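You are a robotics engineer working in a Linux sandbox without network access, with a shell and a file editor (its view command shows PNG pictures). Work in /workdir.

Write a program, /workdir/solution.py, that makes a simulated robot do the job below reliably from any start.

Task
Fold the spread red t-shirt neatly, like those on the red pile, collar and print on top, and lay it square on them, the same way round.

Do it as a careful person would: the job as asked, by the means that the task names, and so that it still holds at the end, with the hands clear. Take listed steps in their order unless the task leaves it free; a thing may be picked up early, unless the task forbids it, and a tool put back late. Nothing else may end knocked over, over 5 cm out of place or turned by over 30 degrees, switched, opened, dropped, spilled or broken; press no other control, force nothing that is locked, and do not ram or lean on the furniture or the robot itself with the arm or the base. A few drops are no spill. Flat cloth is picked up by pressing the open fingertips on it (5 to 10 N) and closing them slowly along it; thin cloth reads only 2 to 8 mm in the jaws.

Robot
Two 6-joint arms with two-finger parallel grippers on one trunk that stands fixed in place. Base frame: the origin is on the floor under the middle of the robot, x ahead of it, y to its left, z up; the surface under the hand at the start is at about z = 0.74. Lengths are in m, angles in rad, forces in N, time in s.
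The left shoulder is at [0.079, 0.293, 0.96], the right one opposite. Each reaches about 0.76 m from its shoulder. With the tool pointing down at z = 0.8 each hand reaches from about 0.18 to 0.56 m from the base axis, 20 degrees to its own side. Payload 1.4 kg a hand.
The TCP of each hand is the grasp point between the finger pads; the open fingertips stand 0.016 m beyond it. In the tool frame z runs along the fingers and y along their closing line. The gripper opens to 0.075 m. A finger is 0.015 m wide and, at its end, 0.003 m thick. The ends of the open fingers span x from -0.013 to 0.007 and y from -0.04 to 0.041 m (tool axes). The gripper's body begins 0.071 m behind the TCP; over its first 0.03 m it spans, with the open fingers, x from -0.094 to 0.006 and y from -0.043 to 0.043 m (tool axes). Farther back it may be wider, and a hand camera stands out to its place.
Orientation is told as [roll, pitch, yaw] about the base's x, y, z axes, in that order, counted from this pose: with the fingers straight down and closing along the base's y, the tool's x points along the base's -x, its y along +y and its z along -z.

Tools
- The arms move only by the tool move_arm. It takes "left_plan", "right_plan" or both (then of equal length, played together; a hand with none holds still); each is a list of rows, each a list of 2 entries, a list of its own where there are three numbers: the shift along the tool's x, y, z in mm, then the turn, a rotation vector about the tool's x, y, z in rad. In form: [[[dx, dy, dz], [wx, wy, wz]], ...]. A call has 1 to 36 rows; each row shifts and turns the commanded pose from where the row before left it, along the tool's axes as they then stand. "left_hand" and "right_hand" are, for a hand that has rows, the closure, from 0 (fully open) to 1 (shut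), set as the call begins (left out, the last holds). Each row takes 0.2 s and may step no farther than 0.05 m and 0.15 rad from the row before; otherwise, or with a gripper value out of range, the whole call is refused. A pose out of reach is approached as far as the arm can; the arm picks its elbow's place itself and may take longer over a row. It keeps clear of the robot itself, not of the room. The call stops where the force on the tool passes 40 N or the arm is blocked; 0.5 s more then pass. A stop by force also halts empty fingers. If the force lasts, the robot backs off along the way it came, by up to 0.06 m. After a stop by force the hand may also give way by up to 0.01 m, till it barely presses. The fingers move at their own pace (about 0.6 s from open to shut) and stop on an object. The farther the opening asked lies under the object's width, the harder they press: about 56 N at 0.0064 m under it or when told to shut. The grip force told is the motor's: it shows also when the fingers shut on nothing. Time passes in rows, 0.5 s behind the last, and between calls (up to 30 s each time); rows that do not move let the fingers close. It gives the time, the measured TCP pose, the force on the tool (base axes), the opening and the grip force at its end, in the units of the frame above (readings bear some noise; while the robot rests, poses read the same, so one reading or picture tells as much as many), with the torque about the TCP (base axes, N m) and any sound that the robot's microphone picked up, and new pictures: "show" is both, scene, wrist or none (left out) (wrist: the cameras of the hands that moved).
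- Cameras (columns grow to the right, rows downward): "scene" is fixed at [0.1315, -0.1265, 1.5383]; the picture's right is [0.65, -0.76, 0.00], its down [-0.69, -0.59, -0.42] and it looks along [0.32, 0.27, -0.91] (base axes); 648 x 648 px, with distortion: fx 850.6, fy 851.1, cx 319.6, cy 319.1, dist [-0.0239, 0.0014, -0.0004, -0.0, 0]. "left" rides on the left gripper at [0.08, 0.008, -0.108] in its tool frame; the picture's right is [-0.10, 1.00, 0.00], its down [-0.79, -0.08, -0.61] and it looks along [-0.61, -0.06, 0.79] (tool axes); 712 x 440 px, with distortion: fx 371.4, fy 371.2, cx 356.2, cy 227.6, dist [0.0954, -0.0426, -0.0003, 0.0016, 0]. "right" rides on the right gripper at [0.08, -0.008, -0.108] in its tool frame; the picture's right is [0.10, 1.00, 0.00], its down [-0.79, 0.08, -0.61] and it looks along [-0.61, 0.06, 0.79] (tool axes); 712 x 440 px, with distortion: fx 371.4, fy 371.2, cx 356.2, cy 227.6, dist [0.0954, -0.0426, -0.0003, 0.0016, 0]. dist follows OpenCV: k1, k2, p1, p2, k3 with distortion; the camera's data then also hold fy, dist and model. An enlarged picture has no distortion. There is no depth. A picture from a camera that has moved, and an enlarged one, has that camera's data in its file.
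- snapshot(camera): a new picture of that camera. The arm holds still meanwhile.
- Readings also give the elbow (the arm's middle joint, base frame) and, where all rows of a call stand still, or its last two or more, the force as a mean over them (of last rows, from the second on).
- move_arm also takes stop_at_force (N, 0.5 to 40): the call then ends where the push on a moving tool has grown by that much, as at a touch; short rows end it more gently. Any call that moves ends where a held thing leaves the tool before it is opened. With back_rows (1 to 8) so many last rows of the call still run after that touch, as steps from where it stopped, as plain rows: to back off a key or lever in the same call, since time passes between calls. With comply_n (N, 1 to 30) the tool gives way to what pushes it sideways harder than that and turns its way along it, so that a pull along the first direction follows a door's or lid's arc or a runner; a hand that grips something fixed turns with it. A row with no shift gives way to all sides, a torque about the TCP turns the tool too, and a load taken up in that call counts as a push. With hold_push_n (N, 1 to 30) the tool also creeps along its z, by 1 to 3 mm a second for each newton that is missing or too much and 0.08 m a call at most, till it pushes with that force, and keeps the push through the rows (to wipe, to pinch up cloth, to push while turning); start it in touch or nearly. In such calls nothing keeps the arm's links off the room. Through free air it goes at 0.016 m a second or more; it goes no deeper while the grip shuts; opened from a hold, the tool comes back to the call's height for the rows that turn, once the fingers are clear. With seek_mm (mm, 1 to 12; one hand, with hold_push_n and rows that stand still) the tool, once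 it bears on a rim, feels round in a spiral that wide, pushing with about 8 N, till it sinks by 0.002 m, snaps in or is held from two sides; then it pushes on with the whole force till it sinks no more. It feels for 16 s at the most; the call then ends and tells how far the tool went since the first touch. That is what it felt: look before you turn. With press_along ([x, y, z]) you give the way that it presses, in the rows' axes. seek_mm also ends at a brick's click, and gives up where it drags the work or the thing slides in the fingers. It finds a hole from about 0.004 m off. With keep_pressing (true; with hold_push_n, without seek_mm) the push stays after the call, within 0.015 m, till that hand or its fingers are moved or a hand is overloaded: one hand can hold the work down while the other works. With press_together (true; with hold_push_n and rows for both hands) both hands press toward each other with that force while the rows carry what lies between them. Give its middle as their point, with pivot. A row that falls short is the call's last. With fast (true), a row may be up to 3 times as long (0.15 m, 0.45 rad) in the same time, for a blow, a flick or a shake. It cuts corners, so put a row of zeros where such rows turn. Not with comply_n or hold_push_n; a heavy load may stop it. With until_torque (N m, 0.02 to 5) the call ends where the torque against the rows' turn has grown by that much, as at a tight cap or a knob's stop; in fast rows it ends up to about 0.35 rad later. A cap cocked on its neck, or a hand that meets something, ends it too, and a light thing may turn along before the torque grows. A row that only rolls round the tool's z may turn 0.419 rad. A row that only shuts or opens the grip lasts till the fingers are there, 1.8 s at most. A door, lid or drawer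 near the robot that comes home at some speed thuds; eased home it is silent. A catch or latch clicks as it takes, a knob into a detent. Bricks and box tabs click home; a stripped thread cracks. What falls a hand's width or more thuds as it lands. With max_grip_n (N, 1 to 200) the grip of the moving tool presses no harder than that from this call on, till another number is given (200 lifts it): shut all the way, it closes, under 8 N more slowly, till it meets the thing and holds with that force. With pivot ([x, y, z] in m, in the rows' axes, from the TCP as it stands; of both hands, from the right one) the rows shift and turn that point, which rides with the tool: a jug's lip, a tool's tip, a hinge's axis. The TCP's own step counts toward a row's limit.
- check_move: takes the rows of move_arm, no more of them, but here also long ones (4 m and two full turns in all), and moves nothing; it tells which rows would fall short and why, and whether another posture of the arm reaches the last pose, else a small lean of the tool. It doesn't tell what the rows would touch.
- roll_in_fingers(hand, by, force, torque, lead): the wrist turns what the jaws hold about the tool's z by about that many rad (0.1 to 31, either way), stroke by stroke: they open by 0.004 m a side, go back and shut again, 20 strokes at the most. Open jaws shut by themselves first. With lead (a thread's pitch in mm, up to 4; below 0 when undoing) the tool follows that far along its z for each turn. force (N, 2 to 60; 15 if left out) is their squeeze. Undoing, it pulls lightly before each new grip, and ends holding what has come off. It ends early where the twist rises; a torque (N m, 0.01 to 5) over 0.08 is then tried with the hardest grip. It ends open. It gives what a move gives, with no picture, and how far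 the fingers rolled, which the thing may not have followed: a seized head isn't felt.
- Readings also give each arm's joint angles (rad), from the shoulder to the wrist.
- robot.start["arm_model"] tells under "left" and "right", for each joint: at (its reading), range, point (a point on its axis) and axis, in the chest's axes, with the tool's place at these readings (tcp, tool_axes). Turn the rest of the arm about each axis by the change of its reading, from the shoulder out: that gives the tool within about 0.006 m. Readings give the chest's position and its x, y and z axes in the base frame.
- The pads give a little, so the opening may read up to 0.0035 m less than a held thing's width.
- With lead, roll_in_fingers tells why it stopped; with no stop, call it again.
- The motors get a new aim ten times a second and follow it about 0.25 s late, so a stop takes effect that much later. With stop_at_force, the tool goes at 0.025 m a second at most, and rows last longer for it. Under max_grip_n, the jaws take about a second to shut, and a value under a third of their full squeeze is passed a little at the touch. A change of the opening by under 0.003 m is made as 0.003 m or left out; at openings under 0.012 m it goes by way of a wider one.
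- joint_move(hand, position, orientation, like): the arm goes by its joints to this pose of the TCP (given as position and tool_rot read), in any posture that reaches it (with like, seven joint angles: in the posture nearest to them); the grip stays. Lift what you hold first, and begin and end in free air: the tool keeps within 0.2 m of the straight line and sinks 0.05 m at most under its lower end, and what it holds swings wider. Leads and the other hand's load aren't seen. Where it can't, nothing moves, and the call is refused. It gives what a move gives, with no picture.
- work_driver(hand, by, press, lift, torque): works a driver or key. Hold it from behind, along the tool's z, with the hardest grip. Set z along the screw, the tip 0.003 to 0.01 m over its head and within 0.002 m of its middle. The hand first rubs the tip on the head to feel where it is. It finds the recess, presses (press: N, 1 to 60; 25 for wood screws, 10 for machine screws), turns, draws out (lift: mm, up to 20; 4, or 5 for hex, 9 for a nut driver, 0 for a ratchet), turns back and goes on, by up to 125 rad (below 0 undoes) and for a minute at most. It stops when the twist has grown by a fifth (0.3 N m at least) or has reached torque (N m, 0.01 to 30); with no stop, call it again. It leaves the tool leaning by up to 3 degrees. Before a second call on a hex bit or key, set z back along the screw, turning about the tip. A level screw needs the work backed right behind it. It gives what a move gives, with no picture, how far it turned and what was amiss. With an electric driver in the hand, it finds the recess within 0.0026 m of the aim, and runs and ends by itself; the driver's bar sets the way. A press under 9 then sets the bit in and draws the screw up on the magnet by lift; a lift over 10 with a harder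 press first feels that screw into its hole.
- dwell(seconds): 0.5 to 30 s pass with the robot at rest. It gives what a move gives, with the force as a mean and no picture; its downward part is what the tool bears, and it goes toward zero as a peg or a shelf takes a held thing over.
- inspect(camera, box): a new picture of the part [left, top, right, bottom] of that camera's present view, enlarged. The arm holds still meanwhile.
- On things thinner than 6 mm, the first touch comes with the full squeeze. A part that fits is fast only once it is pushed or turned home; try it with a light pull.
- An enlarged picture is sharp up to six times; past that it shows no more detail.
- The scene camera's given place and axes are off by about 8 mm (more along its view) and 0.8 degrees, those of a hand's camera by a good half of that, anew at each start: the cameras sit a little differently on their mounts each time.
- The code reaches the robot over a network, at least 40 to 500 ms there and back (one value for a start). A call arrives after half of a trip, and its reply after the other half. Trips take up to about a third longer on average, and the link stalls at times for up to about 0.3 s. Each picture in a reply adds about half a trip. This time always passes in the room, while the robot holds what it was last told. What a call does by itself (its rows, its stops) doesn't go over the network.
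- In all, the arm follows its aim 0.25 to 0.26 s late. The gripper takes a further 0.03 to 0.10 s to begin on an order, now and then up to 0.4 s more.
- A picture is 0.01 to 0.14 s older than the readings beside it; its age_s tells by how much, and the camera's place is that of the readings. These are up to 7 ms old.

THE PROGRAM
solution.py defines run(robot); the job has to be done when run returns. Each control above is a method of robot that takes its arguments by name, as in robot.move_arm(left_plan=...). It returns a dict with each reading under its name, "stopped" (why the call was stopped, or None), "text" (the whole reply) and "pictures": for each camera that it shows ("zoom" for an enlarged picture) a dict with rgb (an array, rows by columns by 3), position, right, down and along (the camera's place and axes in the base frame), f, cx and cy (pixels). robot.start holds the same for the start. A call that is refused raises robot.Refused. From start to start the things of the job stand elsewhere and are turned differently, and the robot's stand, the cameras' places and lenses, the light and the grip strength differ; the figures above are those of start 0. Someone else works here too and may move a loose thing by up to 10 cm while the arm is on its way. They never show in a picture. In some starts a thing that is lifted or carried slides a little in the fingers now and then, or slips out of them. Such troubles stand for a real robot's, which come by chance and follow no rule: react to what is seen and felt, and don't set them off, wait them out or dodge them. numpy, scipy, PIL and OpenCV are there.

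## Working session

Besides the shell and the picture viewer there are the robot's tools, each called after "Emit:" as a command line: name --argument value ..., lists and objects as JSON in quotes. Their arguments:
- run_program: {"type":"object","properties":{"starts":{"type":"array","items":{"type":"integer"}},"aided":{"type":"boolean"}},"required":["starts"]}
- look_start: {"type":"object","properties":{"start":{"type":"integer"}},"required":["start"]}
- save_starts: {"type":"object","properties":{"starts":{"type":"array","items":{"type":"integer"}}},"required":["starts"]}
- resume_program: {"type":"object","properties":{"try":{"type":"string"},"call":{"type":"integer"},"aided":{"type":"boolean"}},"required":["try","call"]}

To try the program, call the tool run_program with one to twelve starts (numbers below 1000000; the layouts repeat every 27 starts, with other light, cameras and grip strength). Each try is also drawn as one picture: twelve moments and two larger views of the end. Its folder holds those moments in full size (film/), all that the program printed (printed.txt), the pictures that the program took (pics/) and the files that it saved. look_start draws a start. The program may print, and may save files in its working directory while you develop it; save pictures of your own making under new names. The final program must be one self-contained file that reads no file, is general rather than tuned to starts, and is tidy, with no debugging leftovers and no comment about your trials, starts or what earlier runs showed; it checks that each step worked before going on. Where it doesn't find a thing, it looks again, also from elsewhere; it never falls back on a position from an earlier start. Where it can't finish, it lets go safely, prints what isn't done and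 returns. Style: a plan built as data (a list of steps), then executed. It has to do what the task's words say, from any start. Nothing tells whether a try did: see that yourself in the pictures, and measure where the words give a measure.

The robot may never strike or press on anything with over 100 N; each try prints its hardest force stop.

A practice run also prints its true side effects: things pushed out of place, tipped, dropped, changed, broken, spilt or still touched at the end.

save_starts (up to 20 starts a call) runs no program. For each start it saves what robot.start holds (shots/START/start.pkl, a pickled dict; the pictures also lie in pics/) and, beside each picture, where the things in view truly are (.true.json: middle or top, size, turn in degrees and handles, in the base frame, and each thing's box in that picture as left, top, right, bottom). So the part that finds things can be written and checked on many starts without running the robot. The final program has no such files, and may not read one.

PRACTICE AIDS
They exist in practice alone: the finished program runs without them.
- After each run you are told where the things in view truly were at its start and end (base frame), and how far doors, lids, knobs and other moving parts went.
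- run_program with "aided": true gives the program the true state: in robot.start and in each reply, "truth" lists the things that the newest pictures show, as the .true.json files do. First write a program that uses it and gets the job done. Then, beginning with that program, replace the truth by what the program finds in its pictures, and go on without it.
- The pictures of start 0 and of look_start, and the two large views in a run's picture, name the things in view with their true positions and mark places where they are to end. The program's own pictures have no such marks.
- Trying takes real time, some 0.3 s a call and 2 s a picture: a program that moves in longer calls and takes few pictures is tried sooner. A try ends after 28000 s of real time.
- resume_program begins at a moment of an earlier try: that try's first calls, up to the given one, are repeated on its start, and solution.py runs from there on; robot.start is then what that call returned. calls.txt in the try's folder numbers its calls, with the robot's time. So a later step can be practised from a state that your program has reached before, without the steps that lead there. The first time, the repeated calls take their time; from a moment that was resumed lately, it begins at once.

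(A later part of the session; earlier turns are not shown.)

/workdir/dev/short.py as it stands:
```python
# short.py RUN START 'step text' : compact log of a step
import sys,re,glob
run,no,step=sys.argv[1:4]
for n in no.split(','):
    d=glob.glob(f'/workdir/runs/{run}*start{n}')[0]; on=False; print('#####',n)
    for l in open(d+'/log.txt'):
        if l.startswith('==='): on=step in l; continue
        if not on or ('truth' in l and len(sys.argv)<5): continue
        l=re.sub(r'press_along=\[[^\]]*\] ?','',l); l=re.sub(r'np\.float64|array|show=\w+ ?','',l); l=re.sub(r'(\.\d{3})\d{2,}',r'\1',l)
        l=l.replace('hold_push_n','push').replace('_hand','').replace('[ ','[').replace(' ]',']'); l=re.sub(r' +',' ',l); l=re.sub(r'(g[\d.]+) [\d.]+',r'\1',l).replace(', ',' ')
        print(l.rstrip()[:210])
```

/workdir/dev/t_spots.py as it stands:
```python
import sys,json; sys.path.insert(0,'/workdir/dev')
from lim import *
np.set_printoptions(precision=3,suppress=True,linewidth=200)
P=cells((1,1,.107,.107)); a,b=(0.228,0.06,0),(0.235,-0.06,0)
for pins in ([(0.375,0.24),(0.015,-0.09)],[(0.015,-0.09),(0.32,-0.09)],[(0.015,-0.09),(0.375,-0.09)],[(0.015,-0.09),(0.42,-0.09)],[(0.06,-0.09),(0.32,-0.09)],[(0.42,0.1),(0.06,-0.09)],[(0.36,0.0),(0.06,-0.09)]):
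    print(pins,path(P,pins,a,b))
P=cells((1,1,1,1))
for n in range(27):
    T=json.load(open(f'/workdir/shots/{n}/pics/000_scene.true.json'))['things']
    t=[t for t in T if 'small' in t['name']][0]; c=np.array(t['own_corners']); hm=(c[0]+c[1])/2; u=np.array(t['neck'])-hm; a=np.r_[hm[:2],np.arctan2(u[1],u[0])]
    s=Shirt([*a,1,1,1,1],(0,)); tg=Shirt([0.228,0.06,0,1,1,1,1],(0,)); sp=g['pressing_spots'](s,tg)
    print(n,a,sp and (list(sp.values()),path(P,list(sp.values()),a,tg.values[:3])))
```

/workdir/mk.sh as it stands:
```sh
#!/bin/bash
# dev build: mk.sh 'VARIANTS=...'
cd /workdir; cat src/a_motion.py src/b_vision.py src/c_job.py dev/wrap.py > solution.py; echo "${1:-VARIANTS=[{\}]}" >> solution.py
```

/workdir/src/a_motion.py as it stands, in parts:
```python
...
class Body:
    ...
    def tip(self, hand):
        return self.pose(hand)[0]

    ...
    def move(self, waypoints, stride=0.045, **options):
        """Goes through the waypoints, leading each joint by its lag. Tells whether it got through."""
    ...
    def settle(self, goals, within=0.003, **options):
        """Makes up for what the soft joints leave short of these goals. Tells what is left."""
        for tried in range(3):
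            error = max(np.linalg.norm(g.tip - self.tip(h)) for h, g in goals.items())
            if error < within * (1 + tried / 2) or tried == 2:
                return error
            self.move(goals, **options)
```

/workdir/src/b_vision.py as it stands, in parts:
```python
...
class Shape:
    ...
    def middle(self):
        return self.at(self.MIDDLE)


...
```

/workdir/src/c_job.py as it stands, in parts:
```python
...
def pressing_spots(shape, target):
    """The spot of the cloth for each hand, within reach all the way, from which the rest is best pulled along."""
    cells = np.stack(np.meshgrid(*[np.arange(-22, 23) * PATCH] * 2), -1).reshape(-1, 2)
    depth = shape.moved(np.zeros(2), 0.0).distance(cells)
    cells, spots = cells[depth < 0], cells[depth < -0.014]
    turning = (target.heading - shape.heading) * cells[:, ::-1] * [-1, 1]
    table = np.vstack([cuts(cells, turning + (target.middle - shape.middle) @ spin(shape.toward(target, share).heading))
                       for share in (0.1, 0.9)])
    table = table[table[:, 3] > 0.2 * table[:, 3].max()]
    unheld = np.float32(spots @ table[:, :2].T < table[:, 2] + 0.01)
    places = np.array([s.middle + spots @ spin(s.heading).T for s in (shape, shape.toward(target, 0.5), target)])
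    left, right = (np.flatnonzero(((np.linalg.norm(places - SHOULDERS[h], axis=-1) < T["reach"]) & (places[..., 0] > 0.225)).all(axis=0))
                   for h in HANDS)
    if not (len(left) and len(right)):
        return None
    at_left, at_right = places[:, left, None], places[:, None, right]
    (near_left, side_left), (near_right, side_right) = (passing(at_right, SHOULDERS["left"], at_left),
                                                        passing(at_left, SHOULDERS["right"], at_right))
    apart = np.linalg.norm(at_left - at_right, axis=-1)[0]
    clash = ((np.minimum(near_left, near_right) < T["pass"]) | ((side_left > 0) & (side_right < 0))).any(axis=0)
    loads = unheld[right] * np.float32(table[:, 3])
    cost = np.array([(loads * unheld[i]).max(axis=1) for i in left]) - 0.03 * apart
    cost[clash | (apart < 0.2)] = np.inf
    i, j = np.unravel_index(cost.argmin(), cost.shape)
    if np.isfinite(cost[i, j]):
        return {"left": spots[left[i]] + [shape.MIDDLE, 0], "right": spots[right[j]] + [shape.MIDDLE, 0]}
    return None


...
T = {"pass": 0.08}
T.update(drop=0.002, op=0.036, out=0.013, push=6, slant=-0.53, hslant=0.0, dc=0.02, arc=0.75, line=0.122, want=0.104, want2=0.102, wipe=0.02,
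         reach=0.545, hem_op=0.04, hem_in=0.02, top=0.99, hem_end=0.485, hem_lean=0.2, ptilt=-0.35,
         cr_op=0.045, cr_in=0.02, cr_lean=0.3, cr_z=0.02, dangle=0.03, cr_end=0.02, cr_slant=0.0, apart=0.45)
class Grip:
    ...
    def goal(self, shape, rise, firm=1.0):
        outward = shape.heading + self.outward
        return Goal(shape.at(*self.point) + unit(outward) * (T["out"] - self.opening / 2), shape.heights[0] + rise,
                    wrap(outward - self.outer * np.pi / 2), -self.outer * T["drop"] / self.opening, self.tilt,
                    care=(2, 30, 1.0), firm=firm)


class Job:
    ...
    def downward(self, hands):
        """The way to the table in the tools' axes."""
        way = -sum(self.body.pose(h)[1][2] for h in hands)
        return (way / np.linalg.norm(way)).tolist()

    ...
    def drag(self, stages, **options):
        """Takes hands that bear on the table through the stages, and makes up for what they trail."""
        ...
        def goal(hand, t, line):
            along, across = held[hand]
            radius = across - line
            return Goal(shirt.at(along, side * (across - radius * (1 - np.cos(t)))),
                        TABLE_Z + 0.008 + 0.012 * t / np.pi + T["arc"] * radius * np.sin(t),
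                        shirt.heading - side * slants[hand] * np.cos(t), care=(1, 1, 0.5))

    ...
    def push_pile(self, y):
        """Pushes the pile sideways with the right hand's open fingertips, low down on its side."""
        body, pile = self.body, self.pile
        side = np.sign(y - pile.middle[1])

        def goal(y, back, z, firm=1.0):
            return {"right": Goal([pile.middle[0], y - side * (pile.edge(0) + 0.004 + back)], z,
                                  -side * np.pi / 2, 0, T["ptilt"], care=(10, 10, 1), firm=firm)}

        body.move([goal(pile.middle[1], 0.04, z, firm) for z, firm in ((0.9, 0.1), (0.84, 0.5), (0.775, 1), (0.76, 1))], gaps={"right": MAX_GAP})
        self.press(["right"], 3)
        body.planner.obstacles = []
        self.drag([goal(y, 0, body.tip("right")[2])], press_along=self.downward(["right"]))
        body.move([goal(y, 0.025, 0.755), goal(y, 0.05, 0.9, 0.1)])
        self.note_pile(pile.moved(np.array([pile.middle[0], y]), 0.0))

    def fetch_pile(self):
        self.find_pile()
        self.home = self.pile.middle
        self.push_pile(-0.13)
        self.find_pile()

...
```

```bash
cd /workdir && sed -i 's/table = table\[table\[:, 3\] > 0.2 \* table\[:, 3\].max()\]/table = table[table[:, 3] > 0.02]/' src/c_job.py && ./mk.sh && OMP_NUM_THREADS=1 python3 dev/t_spots.py | sed 's/array//g' | tail -27;  OMP_NUM_THREADS=1 python3 dev/mock2.py 0 24 13 22 2>&1 | grep -E "!!|Not|Error|start|cpu|File|MOCK|spots" | uniq | cut -c1-120
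```

```text
0 [ 0.233  0.088 -0.13 ] ([([0.36, 0.24]), ([ 0.045, -0.165])], ([0.08, 0.08, 0.08]))
1 [0.211 0.009 0.19 ] ([([0.375, 0.24 ]), ([ 0.345, -0.24 ])], ([0.11, 0.11, 0.12]))
2 [ 0.231 -0.004  0.06 ] ([([0.39 , 0.225]), ([0.015, 0.15 ])], ([0.06, 0.06, 0.06]))
3 [0.208 0.085 0.044] ([([0.375, 0.24 ]), ([ 0.345, -0.24 ])], ([0.07, 0.07, 0.07]))
4 [ 0.243  0.178 -0.358] ([([0.015, 0.15 ]), ([ 0.36 , -0.165])], ([0.11, 0.1 , 0.09]))
5 [ 0.2  -0.05  0.16] ([([0.39 , 0.195]), ([0.045, 0.045])], ([0.08, 0.06, 0.04]))
6 [ 0.223 -0.026  0.112] ([([0.375, 0.24 ]), ([0.03, 0.15])], ([0.04, 0.03, 0.03]))
7 [ 0.197 -0.038  0.134] ([([0.39 , 0.195]), ([0.045, 0.015])], ([0.09, 0.07, 0.07]))
8 [ 0.253  0.186 -0.138] ([([ 0.015, -0.165]), ([ 0.36, -0.24])], ([0.03, 0.03, 0.03]))
9 [ 0.257  0.03  -0.025] ([([0.36, 0.24]), ([0.015, 0.12 ])], ([0.04, 0.04, 0.04]))
10 [0.219 0.009 0.113] ([([0.375, 0.24 ]), ([ 0.015, -0.165])], ([0.09, 0.09, 0.08]))
11 [ 0.194  0.103 -0.142] ([([0.345, 0.24 ]), ([ 0.375, -0.24 ])], ([0.11, 0.11, 0.11]))
12 [ 0.236 -0.088  0.212] ([([0.375, 0.24 ]), ([0.03, 0.15])], ([0.03, 0.03, 0.02]))
13 [0.172 0.042 0.005] ([([0.345, 0.24 ]), ([ 0.375, -0.24 ])], ([0.11, 0.11, 0.11]))
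14 [ 0.21   0.027 -0.067] ([([0.39 , 0.225]), ([0.015, 0.03 ])], ([0.07, 0.07, 0.07]))
15 [ 0.233  0.043 -0.016] ([([0.375, 0.24 ]), ([0.015, 0.15 ])], ([0.02, 0.02, 0.02]))
16 [0.19  0.021 0.054] ([([0.345, 0.24 ]), ([ 0.375, -0.24 ])], ([0.11, 0.11, 0.11]))
17 [0.232 0.124 0.048] ([([ 0.015, -0.135]), ([ 0.33 , -0.225])], ([0.07, 0.07, 0.07]))
18 [ 0.24  -0.011  0.16 ] ([([0.39 , 0.225]), ([0.015, 0.15 ])], ([0.04, 0.04, 0.04]))
19 [ 0.206  0.053 -0.151] ([([0.345, 0.24 ]), ([ 0.375, -0.24 ])], ([0.06, 0.06, 0.07]))
20 [0.232 0.064 0.094] ([([ 0.015, -0.12 ]), ([ 0.345, -0.24 ])], ([0.03, 0.04, 0.04]))
21 [ 0.205 -0.021  0.03 ] ([([0.39 , 0.225]), ([0.03, 0.06])], ([0.06, 0.06, 0.06]))
22 [ 0.207 -0.019 -0.228] ([([0.345, 0.24 ]), ([0.015, 0.03 ])], ([0.07, 0.06, 0.08]))
23 [ 0.226  0.048 -0.05 ] ([([0.375, 0.225]), ([0.015, 0.12 ])], ([0.07, 0.07, 0.07]))
24 [ 0.27  -0.141  0.079] ([([0.345, 0.24 ]), ([0.015, 0.15 ])], ([0.03, 0.03, 0.03]))
25 [ 0.228 -0.083  0.027] ([([0.375, 0.24 ]), ([0.015, 0.15 ])], ([0.02, 0.02, 0.02]))
26 [ 0.204  0.101 -0.033] ([([0.375, 0.24 ]), ([ 0.345, -0.24 ])], ([0.09, 0.09, 0.09]))
== start 0
  * spots {'left': array([0.36, 0.24]), 'right': array([ 0.045, -0.165])} {'left': array([0.357, 0.243]), 'right': array
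      !! strain right [ 0.588 -0.203  0.766] elbow 0.97 att [-0.52  0.06  0.31] want [-0.53  0.06  0.  ]
      !! arms near 0.035
      !! strain right [0.595 0.067 0.76 ] elbow 0.91 att [0.61 0.21 0.74] want [0.53 0.   0.  ]
      !! arms near 0.035
      !! strain right [ 0.543 -0.015  0.762] elbow 0.94 att [ 0.81 -0.1   0.37] want [0.8 0.  0. ]
  * spots {'left': array([0.015, 0.045]), 'right': array([ 0.315, -0.075])} {'left': array([0.015, 0.046]), 'right': arr
      !! strain left [0.595 0.203 0.766] elbow 0.99 att [ 0.51 -0.06  0.35] want [ 0.53 -0.06  0.  ]
      !! arms near 0.035
      !! strain left [0.595 0.203 0.756] elbow 0.94 att [ 0.52 -0.06  0.32] want [ 0.53 -0.06  0.  ]
      !! strain left [ 0.602 -0.067  0.76 ] elbow 0.88 att [-0.63 -0.24  0.77] want [-0.53  0.    0.  ]
      !! arms near 0.035
  * spots {'left': array([0.09, 0.09]), 'right': array([-0.105, -0.06 ])} {'left': array([0.084, 0.088]), 'right': array
  * spots {'left': array([ 0.105, -0.075]), 'right': array([-0.105,  0.09 ])} {'left': array([ 0.107, -0.072]), 'right':
cpu 4.8 sim 264
== start 24
      !! strain left [0.595 0.125 0.757] elbow 0.94 att [-0.77  0.16  0.34] want [-0.76  0.    0.  ]
  * spots {'left': array([0.345, 0.24 ]), 'right': array([0.015, 0.15 ])} {'left': array([0.343, 0.242]), 'right': array
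      !! strain right [0.24  0.208 0.754] elbow 0.92 att [0.84 0.4  0.17] want [0.76 0.   0.  ]
      !! arms near 0.035
      !! strain right [ 0.588 -0.203  0.766] elbow 0.97 att [-0.52  0.06  0.31] want [-0.53  0.06  0.  ]
      !! arms near 0.035
      !! strain right [0.596 0.066 0.76 ] elbow 0.91 att [0.61 0.21 0.74] want [0.53 0.   0.  ]
      !! arms near 0.035
      !! strain right [ 0.543 -0.015  0.762] elbow 0.94 att [ 0.81 -0.1   0.37] want [0.8 0.  0. ]
  * spots {'left': array([0.015, 0.045]), 'right': array([ 0.315, -0.075])} {'left': array([0.015, 0.046]), 'right': arr
      !! strain left [0.595 0.203 0.766] elbow 0.99 att [ 0.51 -0.06  0.35] want [ 0.53 -0.06  0.  ]
      !! arms near 0.035
      !! strain left [0.595 0.203 0.756] elbow 0.94 att [ 0.52 -0.06  0.32] want [ 0.53 -0.06  0.  ]
      !! strain left [ 0.602 -0.067  0.76 ] elbow 0.88 att [-0.63 -0.24  0.77] want [-0.53  0.    0.  ]
      !! arms near 0.035
  * spots {'left': array([0.09, 0.09]), 'right': array([-0.105, -0.06 ])} {'left': array([0.084, 0.088]), 'right': array
  * spots {'left': array([ 0.105, -0.075]), 'right': array([-0.105,  0.09 ])} {'left': array([ 0.107, -0.072]), 'right':
      !! strain right [ 0.382 -0.705  0.76 ] elbow 0.9 att [-1.57  0.    0.22] want [-1.57  0.   -0.35]
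cpu 5.0 sim 267
== start 13
  * spots {'left': array([0.345, 0.24 ]), 'right': array([ 0.375, -0.24 ])} {'left': array([0.341, 0.242]), 'right': arr
      !! strain right [ 0.588 -0.203  0.766] elbow 0.97 att [-0.52  0.06  0.31] want [-0.53  0.06  0.  ]
      !! arms near 0.035
      !! strain right [0.597 0.066 0.76 ] elbow 0.91 att [0.61 0.21 0.75] want [0.53 0.   0.  ]
      !! arms near 0.035
      !! strain right [ 0.543 -0.015  0.762] elbow 0.94 att [ 0.81 -0.1   0.37] want [0.8 0.  0. ]
  * spots {'left': array([0.015, 0.045]), 'right': array([ 0.315, -0.075])} {'left': array([0.015, 0.046]), 'right': arr
      !! strain left [0.595 0.203 0.766] elbow 0.99 att [ 0.51 -0.06  0.35] want [ 0.53 -0.06  0.  ]
      !! arms near 0.035
      !! strain left [0.595 0.203 0.756] elbow 0.94 att [ 0.52 -0.06  0.32] want [ 0.53 -0.06  0.  ]
      !! strain left [ 0.602 -0.067  0.76 ] elbow 0.88 att [-0.63 -0.24  0.77] want [-0.53  0.    0.  ]
      !! arms near 0.035
  * spots {'left': array([0.09, 0.09]), 'right': array([-0.105, -0.06 ])} {'left': array([0.084, 0.088]), 'right': array
  * spots {'left': array([ 0.105, -0.075]), 'right': array([-0.105,  0.09 ])} {'left': array([ 0.107, -0.072]), 'right':
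cpu 4.7 sim 258
== start 22
  * spots {'left': array([0.345, 0.24 ]), 'right': array([0.015, 0.03 ])} {'left': array([0.342, 0.241]), 'right': array
      !! strain right [ 0.588 -0.203  0.766] elbow 0.97 att [-0.52  0.06  0.31] want [-0.53  0.06  0.  ]
      !! arms near 0.035
      !! strain right [0.596 0.067 0.76 ] elbow 0.91 att [0.61 0.21 0.74] want [0.53 0.   0.  ]
      !! arms near 0.035
      !! strain right [ 0.543 -0.015  0.762] elbow 0.94 att [ 0.81 -0.1   0.37] want [0.8 0.  0. ]
  * spots {'left': array([0.015, 0.045]), 'right': array([ 0.315, -0.075])} {'left': array([0.015, 0.046]), 'right': arr
      !! strain left [0.595 0.203 0.766] elbow 0.98 att [ 0.51 -0.06  0.35] want [ 0.53 -0.06  0.  ]
      !! arms near 0.035
      !! strain left [0.595 0.203 0.756] elbow 0.94 att [ 0.52 -0.06  0.32] want [ 0.53 -0.06  0.  ]
      !! strain left [ 0.602 -0.067  0.76 ] elbow 0.88 att [-0.63 -0.24  0.77] want [-0.53  0.    0.  ]
      !! arms near 0.035
  * spots {'left': array([0.09, 0.09]), 'right': array([-0.105, -0.06 ])} {'left': array([0.084, 0.088]), 'right': array
  * spots {'left': array([ 0.105, -0.075]), 'right': array([-0.105,  0.09 ])} {'left': array([ 0.107, -0.072]), 'right':
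      !! strain right [ 0.332 -0.705  0.76 ] elbow 0.92 att [-1.57  0.    0.09] want [-1.57  0.   -0.35]
cpu 4.8 sim 272
```

```bash
cd /workdir && python3 - <<'EOF'
p='src/c_job.py'; s=open(p).read()
s=s.replace('''    table = table[table[:, 3] > 0.02]
''','')
s=s.replace('''    loads = unheld[right] * np.float32(table[:, 3])
    cost = np.array([(loads * unheld[i]).max(axis=1) for i in left]) - 0.03 * apart
''','''    cost = ((unheld[left] * np.maximum(table[:, 3], 0) ** 5) @ unheld[right].T) ** 0.2 - 0.03 * apart
''')
s=s.replace("unheld = np.float32(spots @ table[:, :2].T < table[:, 2] + 0.01)","unheld = 1.0 * (spots @ table[:, :2].T < table[:, 2] + 0.01)")
s=s.replace("cells[depth < -0.014]","cells[depth < -0.02]").replace("reach=0.545","reach=0.56").replace("self.push_pile(-0.13)","self.push_pile(T['py'])").replace("ptilt=-0.35,","ptilt=-0.35, py=-0.13,")
open(p,'w').write(s)
EOF
./mk.sh && OMP_NUM_THREADS=1 python3 dev/t_spots.py | sed 's/array//g' | tail -27 | awk '{printf "%s | ", $0; if (NR%2==0) print ""}' | sed 's/  */ /g';  OMP_NUM_THREADS=1 python3 dev/mock2.py 0  2>&1 | grep -E "Not|Error|start|cpu|File|MOCK|spots" | uniq | cut -c1-120
./mk.sh 'VARIANTS=[dict(py=-0.27,plan=lambda P:[P[0],P[7],P[9]])]'
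```

```text
0 [ 0.233 0.088 -0.13 ] ([([0.375, 0.225]), ([ 0.06, -0.15])], ([0.08, 0.08, 0.08])) | 1 [0.211 0.009 0.19 ] ([([0.375, 0.225]), ([ 0.33 , -0.225])], ([0.11, 0.11, 0.12])) | 
2 [ 0.231 -0.004 0.06 ] ([([0.36, 0.24]), ([0.03, 0.15])], ([0.03, 0.03, 0.03])) | 3 [0.208 0.085 0.044] ([([0.375, 0.225]), ([ 0.36, -0.24])], ([0.07, 0.07, 0.07])) | 
4 [ 0.243 0.178 -0.358] ([([0.03, 0.12]), ([ 0.39, -0.21])], ([0.11, 0.1 , 0.09])) | 5 [ 0.2 -0.05 0.16] ([([0.405, 0.18 ]), ([0.06, 0.12])], ([0.06, 0.05, 0.05])) | 
6 [ 0.223 -0.026 0.112] ([([0.375, 0.225]), ([0.03, 0.15])], ([0.05, 0.05, 0.05])) | 7 [ 0.197 -0.038 0.134] ([([0.405, 0.18 ]), ([0.045, 0.12 ])], ([0.07, 0.06, 0.05])) | 
8 [ 0.253 0.186 -0.138] ([([ 0.03, -0.15]), ([ 0.36, -0.24])], ([0.03, 0.03, 0.03])) | 9 [ 0.257 0.03 -0.025] ([([0.36, 0.24]), ([0.03, 0.12])], ([0.05, 0.04, 0.04])) | 
10 [0.219 0.009 0.113] ([([0.405, 0.18 ]), ([0.03 , 0.135])], ([0.05, 0.05, 0.04])) | 11 [ 0.194 0.103 -0.142] ([([0.36, 0.24]), ([ 0.39, -0.21])], ([0.05, 0.05, 0.06])) | 
12 [ 0.236 -0.088 0.212] ([([0.375, 0.225]), ([0.03, 0.15])], ([0.04, 0.05, 0.05])) | 13 [0.172 0.042 0.005] ([([0.39, 0.21]), ([ 0.39, -0.21])], ([0.05, 0.05, 0.05])) | 
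14 [ 0.21 0.027 -0.067] ([([0.405, 0.18 ]), ([0.03 , 0.135])], ([0.07, 0.07, 0.07])) | 15 [ 0.233 0.043 -0.016] ([([0.36, 0.24]), ([0.03, 0.15])], ([0.03, 0.03, 0.03])) | 
16 [0.19 0.021 0.054] ([([0.39, 0.21]), ([ 0.39, -0.21])], ([0.05, 0.05, 0.05])) | 17 [0.232 0.124 0.048] ([([ 0.03, -0.15]), ([ 0.36, -0.24])], ([0.03, 0.03, 0.03])) | 
18 [ 0.24 -0.011 0.16 ] ([([0.375, 0.225]), ([0.03, 0.15])], ([0.04, 0.04, 0.04])) | 19 [ 0.206 0.053 -0.151] ([([0.33 , 0.225]), ([ 0.375, -0.225])], ([0.07, 0.07, 0.07])) | 
20 [0.232 0.064 0.094] ([([ 0.03, -0.15]), ([ 0.36, -0.24])], ([0.02, 0.03, 0.03])) | 21 [ 0.205 -0.021 0.03 ] ([([0.375, 0.225]), ([0.03, 0.15])], ([0.06, 0.06, 0.06])) | 
22 [ 0.207 -0.019 -0.228] ([([0.36, 0.24]), ([0.03, 0.15])], ([0.03, 0.05, 0.07])) | 23 [ 0.226 0.048 -0.05 ] ([([0.375, 0.225]), ([0.03, 0.15])], ([0.07, 0.07, 0.07])) | 
24 [ 0.27 -0.141 0.079] ([([0.36, 0.24]), ([0.03, 0.15])], ([0.03, 0.03, 0.03])) | 25 [ 0.228 -0.083 0.027] ([([0.36, 0.24]), ([0.03, 0.15])], ([0.03, 0.03, 0.03])) | 
26 [ 0.204 0.101 -0.033] ([([0.39, 0.21]), ([ 0.36, -0.24])], ([0.05, 0.05, 0.05])) | == start 0
  * spots {'left': array([0.375, 0.225]), 'right': array([ 0.06, -0.15])} {'left': array([0.372, 0.228]), 'right': array
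  * spots {'left': array([ 0.03, -0.09]), 'right': array([ 0.345, -0.09 ])} {'left': array([ 0.031, -0.09 ]), 'right': a
  * spots {'left': array([0.075, 0.075]), 'right': array([-0.09 , -0.045])} {'left': array([0.073, 0.074]), 'right': arr
  * spots {'left': array([ 0.09 , -0.075]), 'right': array([-0.045,  0.075])} {'left': array([ 0.091, -0.071]), 'right':
cpu 5.4 sim 266
```

Emit:
run_program --starts '[8,4]' --aided true

```text
start 8: the program ran to its end; ended at 62 s after 24 calls; force stops 3, the hardest at 40 N; side effects: none; picture: runs/019_start8/film.png
truly, at the start (base frame, m): small red t-shirt middle [0.51, 0.151, 0.742], its own corners (two of the hem, then the upper outer ends) [[0.228, 0.006, 0.742], [0.278, 0.367, 0.743], [0.673, 0.405, 0.743], [0.598, -0.139, 0.743]], the middle of its top edge [0.732, 0.12, 0.742], 100% lying open; folded red t-shirt middle [0.382, -0.361, 0.771], turned -89.0 degrees; folded red t-shirt middle [0.379, -0.358, 0.75], turned -91.0 degrees
truly, at the end (base frame, m): small red t-shirt middle [0.51, 0.151, 0.742], its own corners (two of the hem, then the upper outer ends) [[0.228, 0.006, 0.742], [0.278, 0.367, 0.743], [0.673, 0.405, 0.743], [0.598, -0.139, 0.743]], the middle of its top edge [0.732, 0.12, 0.742], 100% lying open; folded red t-shirt middle [0.372, -0.346, 0.771], turned -94.0 degrees; folded red t-shirt middle [0.372, -0.355, 0.75], turned -94.0 degrees

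start 4: the program ran to its end; ended at 69 s after 24 calls; force stops 4, the hardest at 40 N; side effects: none; picture: runs/019_start4/film.png
truly, at the start (base frame, m): small red t-shirt middle [0.486, 0.088, 0.742], its own corners (two of the hem, then the upper outer ends) [[0.179, 0.008, 0.742], [0.307, 0.349, 0.743], [0.702, 0.3, 0.743], [0.509, -0.214, 0.743]], the middle of its top edge [0.696, 0.009, 0.742], 100% lying open; folded red t-shirt middle [0.332, -0.411, 0.771], turned -89.0 degrees; folded red t-shirt middle [0.329, -0.408, 0.75], turned -91.0 degrees
truly, at the end (base frame, m): small red t-shirt middle [0.486, 0.088, 0.742], its own corners (two of the hem, then the upper outer ends) [[0.179, 0.008, 0.742], [0.307, 0.349, 0.743], [0.702, 0.3, 0.743], [0.509, -0.214, 0.743]], the middle of its top edge [0.696, 0.009, 0.742], 100% lying open; folded red t-shirt middle [0.31, -0.379, 0.771], turned -95.0 degrees; folded red t-shirt middle [0.311, -0.378, 0.75], turned -94.0 degrees
```

Emit:
run_program --starts '[17]' --aided true

```text
start 17: the program ran to its end; ended at 61 s after 24 calls; force stops 3, the hardest at 40 N; side effects: none; picture: runs/020_start17/film.png
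truly, at the start (base frame, m): small red t-shirt middle [0.492, 0.136, 0.742], its own corners (two of the hem, then the upper outer ends) [[0.241, -0.058, 0.742], [0.224, 0.306, 0.743], [0.606, 0.416, 0.743], [0.632, -0.132, 0.743]], the middle of its top edge [0.716, 0.147, 0.742], 100% lying open; folded red t-shirt middle [0.332, -0.361, 0.771], turned -89.0 degrees; folded red t-shirt middle [0.329, -0.358, 0.75], turned -91.0 degrees
truly, at the end (base frame, m): small red t-shirt middle [0.492, 0.136, 0.742], its own corners (two of the hem, then the upper outer ends) [[0.241, -0.058, 0.742], [0.224, 0.306, 0.743], [0.606, 0.416, 0.743], [0.632, -0.132, 0.743]], the middle of its top edge [0.716, 0.147, 0.742], 100% lying open; folded red t-shirt middle [0.33, -0.333, 0.771], turned -93.0 degrees; folded red t-shirt middle [0.328, -0.328, 0.75], turned -94.0 degrees
```

```bash
cd /workdir; for d in runs/019* runs/020*; do echo $d; stat -c '%w %y %n' $d/solution.py $d/log.txt; done
```

```text
runs/019_start4
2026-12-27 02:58:48.237017931 +0000 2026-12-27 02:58:48.239526888 +0000 runs/019_start4/solution.py
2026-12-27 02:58:49.001017959 +0000 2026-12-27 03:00:23.997021431 +0000 runs/019_start4/log.txt
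runs/019_start8
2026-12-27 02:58:48.333017934 +0000 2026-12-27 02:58:48.333342152 +0000 runs/019_start8/solution.py
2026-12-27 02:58:49.625017982 +0000 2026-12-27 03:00:23.389021409 +0000 runs/019_start8/log.txt
runs/020_start17
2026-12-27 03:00:58.705022699 +0000 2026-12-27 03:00:58.708232521 +0000 runs/020_start17/solution.py
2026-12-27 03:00:59.509022729 +0000 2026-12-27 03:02:27.165025933 +0000 runs/020_start17/log.txt
```

```bash
cd /workdir; python3 dev/short.py 019 4 'push the pile' t | grep -v 'own frame'; python3 dev/short.py 020 17 'push the pile' t | grep -v 'own frame'
```

```text
##### 4
#7 [21.7] n=10 l [0.331 0.438 0.947] a[-1.09 0. -0.01] F[4 1 2] g0.0751 | r [0.328 -0.442 0.952] a[1.1 0. -0.] F[1 0 -1] g0.0751
#8 [25.4] n=12 right=0.92 l [0.33 0.441 0.952] a[-1.1 0. -0.] F[0 -1 -1] g0.0751 | r [0.25 -0.378 0.968] a[-0.46 0.01 -0.12] F[4 -2 1] g0.0059
 * pile 0.8001 shirt [0.245 0.178 -0.357 1. 1. 1. 1. ] pile [0.327 -0.408 -0.015 0.221 0.2 0.083]
 truth pile [([0.332 -0.411 0.771] -89.0) ([0.329 -0.408 0.75] -91.0)]
#9 [29.6] n=15 right=0.0 r [0.326 -0.555 0.762] a[-1.57 -0. -0.35] F[1 -1 1] g0.0751
#10 [32.3] n=10 push=3 r [0.324 -0.553 0.746] a[-1.57 -0.01 -0.35] F[-1 1 5] g0.0751
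#11 [33.9] n=4 push=3 r [0.324 -0.553 0.746] a[-1.57 -0.01 -0.35] F[-1 2 6] g0.0751
#12 [35.8] n=9 push=2 r [0.339 -0.523 0.748] a[-1.55 0.06 -0.19] F[0 0 0] g0.0751
 > stopped in row 6 (right hand): the force on the tool passed its limit at 40 N (the readings are from after the stop); the commanded pose is now the measured one
#13 [37.6] n=8 push=2 r [0.348 -0.487 0.748] a[-1.56 0.08 -0.17] F[-1 1 1] g0.0751
 > stopped in row 6 (right hand): the force on the tool passed its limit at 40 N (the readings are from after the stop); the commanded pose is now the measured one
#14 [39.6] n=6 r [0.327 -0.425 0.903] a[-1.57 0.01 -0.34] F[1 1 -2] g0.0751
#15 [45.6] n=26 l [0.328 0.44 0.949] a[-1.1 -0.01 -0. ] F[0 0 1] g0.0751 | r [0.333 -0.439 0.953] a[1.1 -0.01 0. ] F[2 -1 -1] g0.0751
#16 [48.8] n=10 right=0.92 l [0.331 0.441 0.95] a[-1.1 0. -0.] F[-2 -1 0] g0.0751 | r [0.249 -0.278 0.97] a[0.1 0.01 -0.12] F[3 1 0] g0.0058
 * pile 0.7281 shirt [0.245 0.178 -0.357 1. 1. 1. 1. ] pile [0.322 -0.297 0.046 0.225 0.198 0.097]
 truth pile [([0.323 -0.294 0.771] -88.0) ([0.324 -0.302 0.75] -89.0)]
#17 [54.0] n=20 right=0.0 r [0.32 -0.155 0.759] a[1.57 0. -0.35] F[0 0 2] g0.0751
#18 [56.7] n=10 push=3 r [0.32 -0.155 0.745] a[1.57 0. -0.35] F[-1 -1 5] g0.0749
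#19 [58.3] n=4 push=3 r [0.32 -0.155 0.745] a[1.57 0. -0.35] F[-1 -1 6] g0.0749
#20 [59.9] n=8 push=2 r [0.329 -0.169 0.745] a[1.55 -0.02 -0.23] F[-1 1 0] g0.0751
 > stopped in row 5 (right hand): the force on the tool passed its limit at 40 N (the readings are from after the stop); the commanded pose is now the measured one
#21 [61.5] n=7 push=2 r [0.338 -0.189 0.746] a[1.55 -0.05 -0.2] F[0 0 0] g0.0751
 > stopped in row 4 (right hand): the force on the tool passed its limit at 40 N (the readings are from after the stop); the commanded pose is now the measured one
#22 [63.6] n=7 r [0.323 -0.253 0.902] a[1.57 -0. -0.34] F[1 0 -2] g0.0751
#23 [65.4] n=5 l [0.331 0.441 0.95] a[-1.1 0. -0.] F[1 1 0] g0.0751 | r [0.329 -0.44 0.953] a[1.09 -0. -0.01] F[-4 2 -2] g0.0751
#24 [69.0] n=12 right=0.92 l [0.329 0.44 0.95] a[-1.1 0. -0.] F[2 1 1] g0.0751 | r [0.249 -0.374 0.969] a[-0.44 0.01 -0.12] F[3 -1 2] g0.0058
 * pile 0.882 shirt [0.245 0.178 -0.357 1. 1. 1. 1. ] pile [0.304 -0.376 -0.048 0.221 0.202 0.112]
 truth pile [([0.31 -0.379 0.771] -95.0) ([0.311 -0.378 0.75] -94.0)]
##### 17
#7 [20.2] n=10 l [0.328 0.441 0.95] a[-1.09 0. -0. ] F[0 -1 0] g0.075 | r [0.331 -0.44 0.949] a[1.1 -0. 0.] F[2 0 2] g0.075
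#8 [23.1] n=11 right=0.92 l [0.329 0.44 0.95] a[-1.1 0. 0.] F[-2 -1 0] g0.075 | r [0.254 -0.341 0.97] a[-0.26 0.01 -0.07] F[2 1 1] g0.0064
 * pile 0.8729 shirt [0.234 0.128 0.053 1. 1. 1. 1. ] pile [0.334 -0.357 0.007 0.222 0.201 0.091]
 truth pile [([0.332 -0.361 0.771] -89.0) ([0.329 -0.358 0.75] -91.0)]
#9 [26.9] n=15 right=0.0 r [0.331 -0.501 0.759] a[-1.57 -0. -0.36] F[0 0 2] g0.075
#10 [29.5] n=10 push=3 r [0.33 -0.5 0.739] a[-1.57 -0. -0.36] F[-1 2 5] g0.075
#11 [30.8] n=4 push=3 r [0.33 -0.5 0.739] a[-1.57 -0. -0.36] F[0 1 5] g0.075
#12 [32.2] n=7 push=2 r [0.338 -0.486 0.74] a[-1.57 0.03 -0.26] F[1 -2 -1] g0.075
 > stopped in row 5 (right hand): the force on the tool passed its limit at 40 N (the readings are from after the stop); the commanded pose is now the measured one
#13 [34.0] n=6 push=2 r [0.341 -0.383 0.74] a[-1.57 0.03 -0.33] F[0 -2 1] g0.075
#14 [35.6] n=5 r [0.336 -0.424 0.902] a[-1.58 0.01 -0.35] F[0 0 -1] g0.075
#15 [41.0] n=24 l [0.33 0.44 0.949] a[-1.1 0. 0.] F[-2 0 0] g0.075 | r [0.331 -0.44 0.95] a[1.1 -0.01 0. ] F[3 1 -1] g0.075
#16 [43.3] n=8 right=0.92 l [0.331 0.44 0.948] a[-1.1 -0. -0.] F[-2 0 -1] g0.075 | r [0.253 -0.279 0.969] a[0.09 0.01 -0.07] F[3 0 2] g0.0055
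 * pile 0.8773 shirt [0.234 0.128 0.053 1. 1. 1. 1. ] pile [0.335 -0.274 0.046 0.225 0.202 0.101]
 truth pile [([0.333 -0.28 0.771] -88.0) ([0.332 -0.274 0.75] -90.0)]
#17 [48.1] n=20 right=0.0 r [0.334 -0.129 0.76] a[1.57 0. -0.35] F[0 0 1] g0.0747
#18 [50.6] n=10 push=3 r [0.333 -0.13 0.739] a[1.58 0. -0.36] F[-1 0 5] g0.0747
#19 [52.0] n=4 push=3 r [0.333 -0.13 0.739] a[1.58 0. -0.36] F[-1 0 6] g0.0747
#20 [53.6] n=7 push=2 r [0.346 -0.158 0.741] a[1.57 -0.05 -0.26] F[-1 0 0] g0.0747
 > stopped in row 5 (right hand): the force on the tool passed its limit at 40 N (the readings are from after the stop); the commanded pose is now the measured one
#21 [55.0] n=5 push=2 r [0.348 -0.201 0.741] a[1.57 -0.05 -0.29] F[1 0 -1] g0.0747
 > stopped in row 5 (right hand): the force on the tool passed its limit at 40 N (the readings are from after the stop); the commanded pose is now the measured one
#22 [56.6] n=5 r [0.334 -0.2 0.903] a[1.57 -0.01 -0.34] F[-1 -2 -2] g0.0747
#23 [58.4] n=6 l [0.331 0.44 0.951] a[-1.1 0.01 0. ] F[2 0 1] g0.075 | r [0.331 -0.439 0.95] a[1.1 -0. -0.] F[-4 0 -2] g0.0747
#24 [61.3] n=11 right=0.92 l [0.329 0.44 0.95] a[-1.1 -0. 0.] F[-1 -1 0] g0.075 | r [0.258 -0.337 0.97] a[-0.24 0.02 -0.06] F[2 1 1] g0.0051
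 * pile 0.8911 shirt [0.234 0.128 0.053 1. 1. 1. 1. ] pile [0.331 -0.327 -0.047 0.221 0.199 0.095]
 truth pile [([0.33 -0.333 0.771] -93.0) ([0.328 -0.328 0.75] -94.0)]
```

```bash
cd /workdir && python3 - <<'EOF'
p='src/c_job.py'; s=open(p).read()
s=s.replace('''        body.planner.obstacles = []
        self.drag([goal(y, 0, body.tip("right")[2])], press_along=self.downward(["right"]))
        body.move([goal(y, 0.025, 0.755), goal(y, 0.05, 0.9, 0.1)])
''','''        low = body.tip("right")[2] + T["pz"]
        body.planner.obstacles = []
        body.move([goal(pile.middle[1], 0.04, low + 0.005), goal(pile.middle[1], 0.015, low), goal(y, 0, low)], stride=0.015)
        body.settle(goal(y, 0, low), within=0.006)
        body.move([goal(y, 0.025, low + 0.008), goal(y, 0.05, 0.9, 0.1)])
''').replace("ptilt=-0.35,","ptilt=-0.25, pz=0.007,")
open(p,'w').write(s)
EOF
./mk.sh 'P3=lambda P:[P[0],P[7],P[9]]; VARIANTS={8:dict(py=-0.26,plan=P3),4:dict(py=-0.3,plan=P3),17:dict(py=-0.25,plan=P3),35:dict(py=-0.26,plan=P3,ptilt=-0.1),31:dict(py=-0.3,plan=P3,ptilt=-0.1),44:dict(py=-0.25,plan=P3,ptilt=-0.1),62:dict(py=-0.26,plan=P3,pz=0.01),58:dict(py=-0.3,plan=P3,pz=0.01),71:dict(py=-0.25,plan=P3,pz=0.01)}'
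```

```text
(no output)
```

Emit:
run_program --starts '[8,4,17,35,31,44,62,58,71]' --aided true

```text
start 8: the program ran to its end; ended at 62 s after 24 calls; force stops 0; side effects: none; picture: runs/021_start8/film.png
truly, at the start (base frame, m): small red t-shirt middle [0.51, 0.151, 0.742], its own corners (two of the hem, then the upper outer ends) [[0.228, 0.006, 0.742], [0.278, 0.367, 0.743], [0.673, 0.405, 0.743], [0.598, -0.139, 0.743]], the middle of its top edge [0.732, 0.12, 0.742], 100% lying open; folded red t-shirt middle [0.382, -0.361, 0.771], turned -89.0 degrees; folded red t-shirt middle [0.379, -0.358, 0.75], turned -91.0 degrees
truly, at the end (base frame, m): small red t-shirt middle [0.51, 0.151, 0.742], its own corners (two of the hem, then the upper outer ends) [[0.228, 0.006, 0.742], [0.278, 0.367, 0.743], [0.673, 0.405, 0.743], [0.598, -0.139, 0.743]], the middle of its top edge [0.732, 0.12, 0.742], 100% lying open; folded red t-shirt middle [0.372, -0.369, 0.771], turned -91.0 degrees; folded red t-shirt middle [0.368, -0.37, 0.75], turned -93.0 degrees

start 4: the program ran to its end; ended at 69 s after 24 calls; force stops 1, the hardest at 40 N; side effects: none; picture: runs/021_start4/film.png
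truly, at the start (base frame, m): small red t-shirt middle [0.486, 0.088, 0.742], its own corners (two of the hem, then the upper outer ends) [[0.179, 0.008, 0.742], [0.307, 0.349, 0.743], [0.702, 0.3, 0.743], [0.509, -0.214, 0.743]], the middle of its top edge [0.696, 0.009, 0.742], 100% lying open; folded red t-shirt middle [0.332, -0.411, 0.771], turned -89.0 degrees; folded red t-shirt middle [0.329, -0.408, 0.75], turned -91.0 degrees
truly, at the end (base frame, m): small red t-shirt middle [0.486, 0.088, 0.742], its own corners (two of the hem, then the upper outer ends) [[0.179, 0.008, 0.742], [0.307, 0.349, 0.743], [0.702, 0.3, 0.743], [0.509, -0.214, 0.743]], the middle of its top edge [0.696, 0.009, 0.742], 100% lying open; folded red t-shirt middle [0.327, -0.414, 0.771], turned -93.0 degrees; folded red t-shirt middle [0.324, -0.416, 0.75], turned -94.0 degrees

start 17: the program ran to its end; ended at 62 s after 24 calls; force stops 0; side effects: none; picture: runs/021_start17/film.png
truly, at the start (base frame, m): small red t-shirt middle [0.492, 0.136, 0.742], its own corners (two of the hem, then the upper outer ends) [[0.241, -0.058, 0.742], [0.224, 0.306, 0.743], [0.606, 0.416, 0.743], [0.632, -0.132, 0.743]], the middle of its top edge [0.716, 0.147, 0.742], 100% lying open; folded red t-shirt middle [0.332, -0.361, 0.771], turned -89.0 degrees; folded red t-shirt middle [0.329, -0.358, 0.75], turned -91.0 degrees
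truly, at the end (base frame, m): small red t-shirt middle [0.492, 0.136, 0.742], its own corners (two of the hem, then the upper outer ends) [[0.241, -0.058, 0.742], [0.224, 0.306, 0.743], [0.606, 0.416, 0.743], [0.632, -0.132, 0.743]], the middle of its top edge [0.716, 0.147, 0.742], 100% lying open; folded red t-shirt middle [0.333, -0.369, 0.771], turned -94.0 degrees; folded red t-shirt middle [0.329, -0.373, 0.75], turned -95.0 degrees

start 35: the program ran to its end; ended at 66 s after 24 calls; force stops 0; side effects: none; picture: runs/021_start35/film.png
truly, at the start (base frame, m): small red t-shirt middle [0.51, 0.151, 0.742], its own corners (two of the hem, then the upper outer ends) [[0.228, 0.006, 0.742], [0.278, 0.367, 0.743], [0.673, 0.405, 0.743], [0.598, -0.139, 0.743]], the middle of its top edge [0.732, 0.12, 0.742], 100% lying open; folded red t-shirt middle [0.382, -0.361, 0.771], turned -89.0 degrees; folded red t-shirt middle [0.379, -0.358, 0.75], turned -91.0 degrees
truly, at the end (base frame, m): small red t-shirt middle [0.51, 0.151, 0.742], its own corners (two of the hem, then the upper outer ends) [[0.228, 0.006, 0.742], [0.278, 0.367, 0.743], [0.673, 0.405, 0.743], [0.598, -0.139, 0.743]], the middle of its top edge [0.732, 0.12, 0.742], 100% lying open; folded red t-shirt middle [0.365, -0.376, 0.771], turned -91.0 degrees; folded red t-shirt middle [0.363, -0.378, 0.75], turned -94.0 degrees

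start 31: the program ran to its end; ended at 72 s after 24 calls; force stops 0; side effects: none; picture: runs/021_start31/film.png
truly, at the start (base frame, m): small red t-shirt middle [0.486, 0.088, 0.742], its own corners (two of the hem, then the upper outer ends) [[0.179, 0.008, 0.742], [0.307, 0.349, 0.743], [0.702, 0.3, 0.743], [0.509, -0.214, 0.743]], the middle of its top edge [0.696, 0.009, 0.742], 100% lying open; folded red t-shirt middle [0.332, -0.411, 0.771], turned -89.0 degrees; folded red t-shirt middle [0.329, -0.408, 0.75], turned -91.0 degrees
truly, at the end (base frame, m): small red t-shirt middle [0.486, 0.088, 0.742], its own corners (two of the hem, then the upper outer ends) [[0.179, 0.008, 0.742], [0.307, 0.349, 0.743], [0.702, 0.3, 0.743], [0.509, -0.214, 0.743]], the middle of its top edge [0.696, 0.009, 0.742], 100% lying open; folded red t-shirt middle [0.323, -0.418, 0.771], turned -91.0 degrees; folded red t-shirt middle [0.32, -0.421, 0.75], turned -94.0 degrees

start 44: the program ran to its end; ended at 62 s after 24 calls; force stops 0; side effects: none; picture: runs/021_start44/film.png
truly, at the start (base frame, m): small red t-shirt middle [0.492, 0.136, 0.742], its own corners (two of the hem, then the upper outer ends) [[0.241, -0.058, 0.742], [0.224, 0.306, 0.743], [0.606, 0.416, 0.743], [0.632, -0.132, 0.743]], the middle of its top edge [0.716, 0.147, 0.742], 100% lying open; folded red t-shirt middle [0.332, -0.361, 0.771], turned -89.0 degrees; folded red t-shirt middle [0.329, -0.358, 0.75], turned -91.0 degrees
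truly, at the end (base frame, m): small red t-shirt middle [0.492, 0.136, 0.742], its own corners (two of the hem, then the upper outer ends) [[0.241, -0.058, 0.742], [0.224, 0.306, 0.743], [0.606, 0.416, 0.743], [0.632, -0.132, 0.743]], the middle of its top edge [0.716, 0.147, 0.742], 100% lying open; folded red t-shirt middle [0.324, -0.368, 0.771], turned -94.0 degrees; folded red t-shirt middle [0.321, -0.373, 0.75], turned -96.0 degrees

start 62: the program ran to its end; ended at 66 s after 24 calls; force stops 0; side effects: none; picture: runs/021_start62/film.png
truly, at the start (base frame, m): small red t-shirt middle [0.51, 0.151, 0.742], its own corners (two of the hem, then the upper outer ends) [[0.228, 0.006, 0.742], [0.278, 0.367, 0.743], [0.673, 0.405, 0.743], [0.598, -0.139, 0.743]], the middle of its top edge [0.732, 0.12, 0.742], 100% lying open; folded red t-shirt middle [0.383, -0.361, 0.771], turned -89.0 degrees; folded red t-shirt middle [0.38, -0.357, 0.75], turned -91.0 degrees
truly, at the end (base frame, m): small red t-shirt middle [0.51, 0.151, 0.742], its own corners (two of the hem, then the upper outer ends) [[0.228, 0.006, 0.742], [0.278, 0.367, 0.743], [0.673, 0.405, 0.743], [0.598, -0.139, 0.743]], the middle of its top edge [0.732, 0.12, 0.742], 100% lying open; folded red t-shirt middle [0.377, -0.371, 0.771], turned -94.0 degrees; folded red t-shirt middle [0.374, -0.374, 0.75], turned -96.0 degrees

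start 58: the program ran to its end; ended at 64 s after 24 calls; force stops 0; side effects: none; picture: runs/021_start58/film.png
truly, at the start (base frame, m): small red t-shirt middle [0.486, 0.088, 0.742], its own corners (two of the hem, then the upper outer ends) [[0.179, 0.008, 0.742], [0.307, 0.349, 0.743], [0.702, 0.3, 0.743], [0.509, -0.214, 0.743]], the middle of its top edge [0.696, 0.009, 0.742], 100% lying open; folded red t-shirt middle [0.332, -0.411, 0.771], turned -89.0 degrees; folded red t-shirt middle [0.329, -0.408, 0.75], turned -91.0 degrees
truly, at the end (base frame, m): small red t-shirt middle [0.486, 0.088, 0.742], its own corners (two of the hem, then the upper outer ends) [[0.179, 0.008, 0.742], [0.307, 0.349, 0.743], [0.702, 0.3, 0.743], [0.509, -0.214, 0.743]], the middle of its top edge [0.696, 0.009, 0.742], 100% lying open; folded red t-shirt middle [0.331, -0.415, 0.771], turned -93.0 degrees; folded red t-shirt middle [0.329, -0.417, 0.75], turned -95.0 degrees

start 71: the program ran to its end; ended at 64 s after 24 calls; force stops 0; side effects: none; picture: runs/021_start71/film.png
truly, at the start (base frame, m): small red t-shirt middle [0.492, 0.136, 0.742], its own corners (two of the hem, then the upper outer ends) [[0.241, -0.058, 0.742], [0.224, 0.306, 0.743], [0.606, 0.416, 0.743], [0.632, -0.132, 0.743]], the middle of its top edge [0.716, 0.147, 0.742], 100% lying open; folded red t-shirt middle [0.332, -0.361, 0.771], turned -89.0 degrees; folded red t-shirt middle [0.329, -0.358, 0.75], turned -91.0 degrees
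truly, at the end (base frame, m): small red t-shirt middle [0.492, 0.136, 0.742], its own corners (two of the hem, then the upper outer ends) [[0.241, -0.058, 0.742], [0.224, 0.306, 0.743], [0.606, 0.416, 0.743], [0.632, -0.132, 0.743]], the middle of its top edge [0.716, 0.147, 0.742], 100% lying open; folded red t-shirt middle [0.334, -0.367, 0.771], turned -93.0 degrees; folded red t-shirt middle [0.331, -0.37, 0.75], turned -95.0 degrees
```

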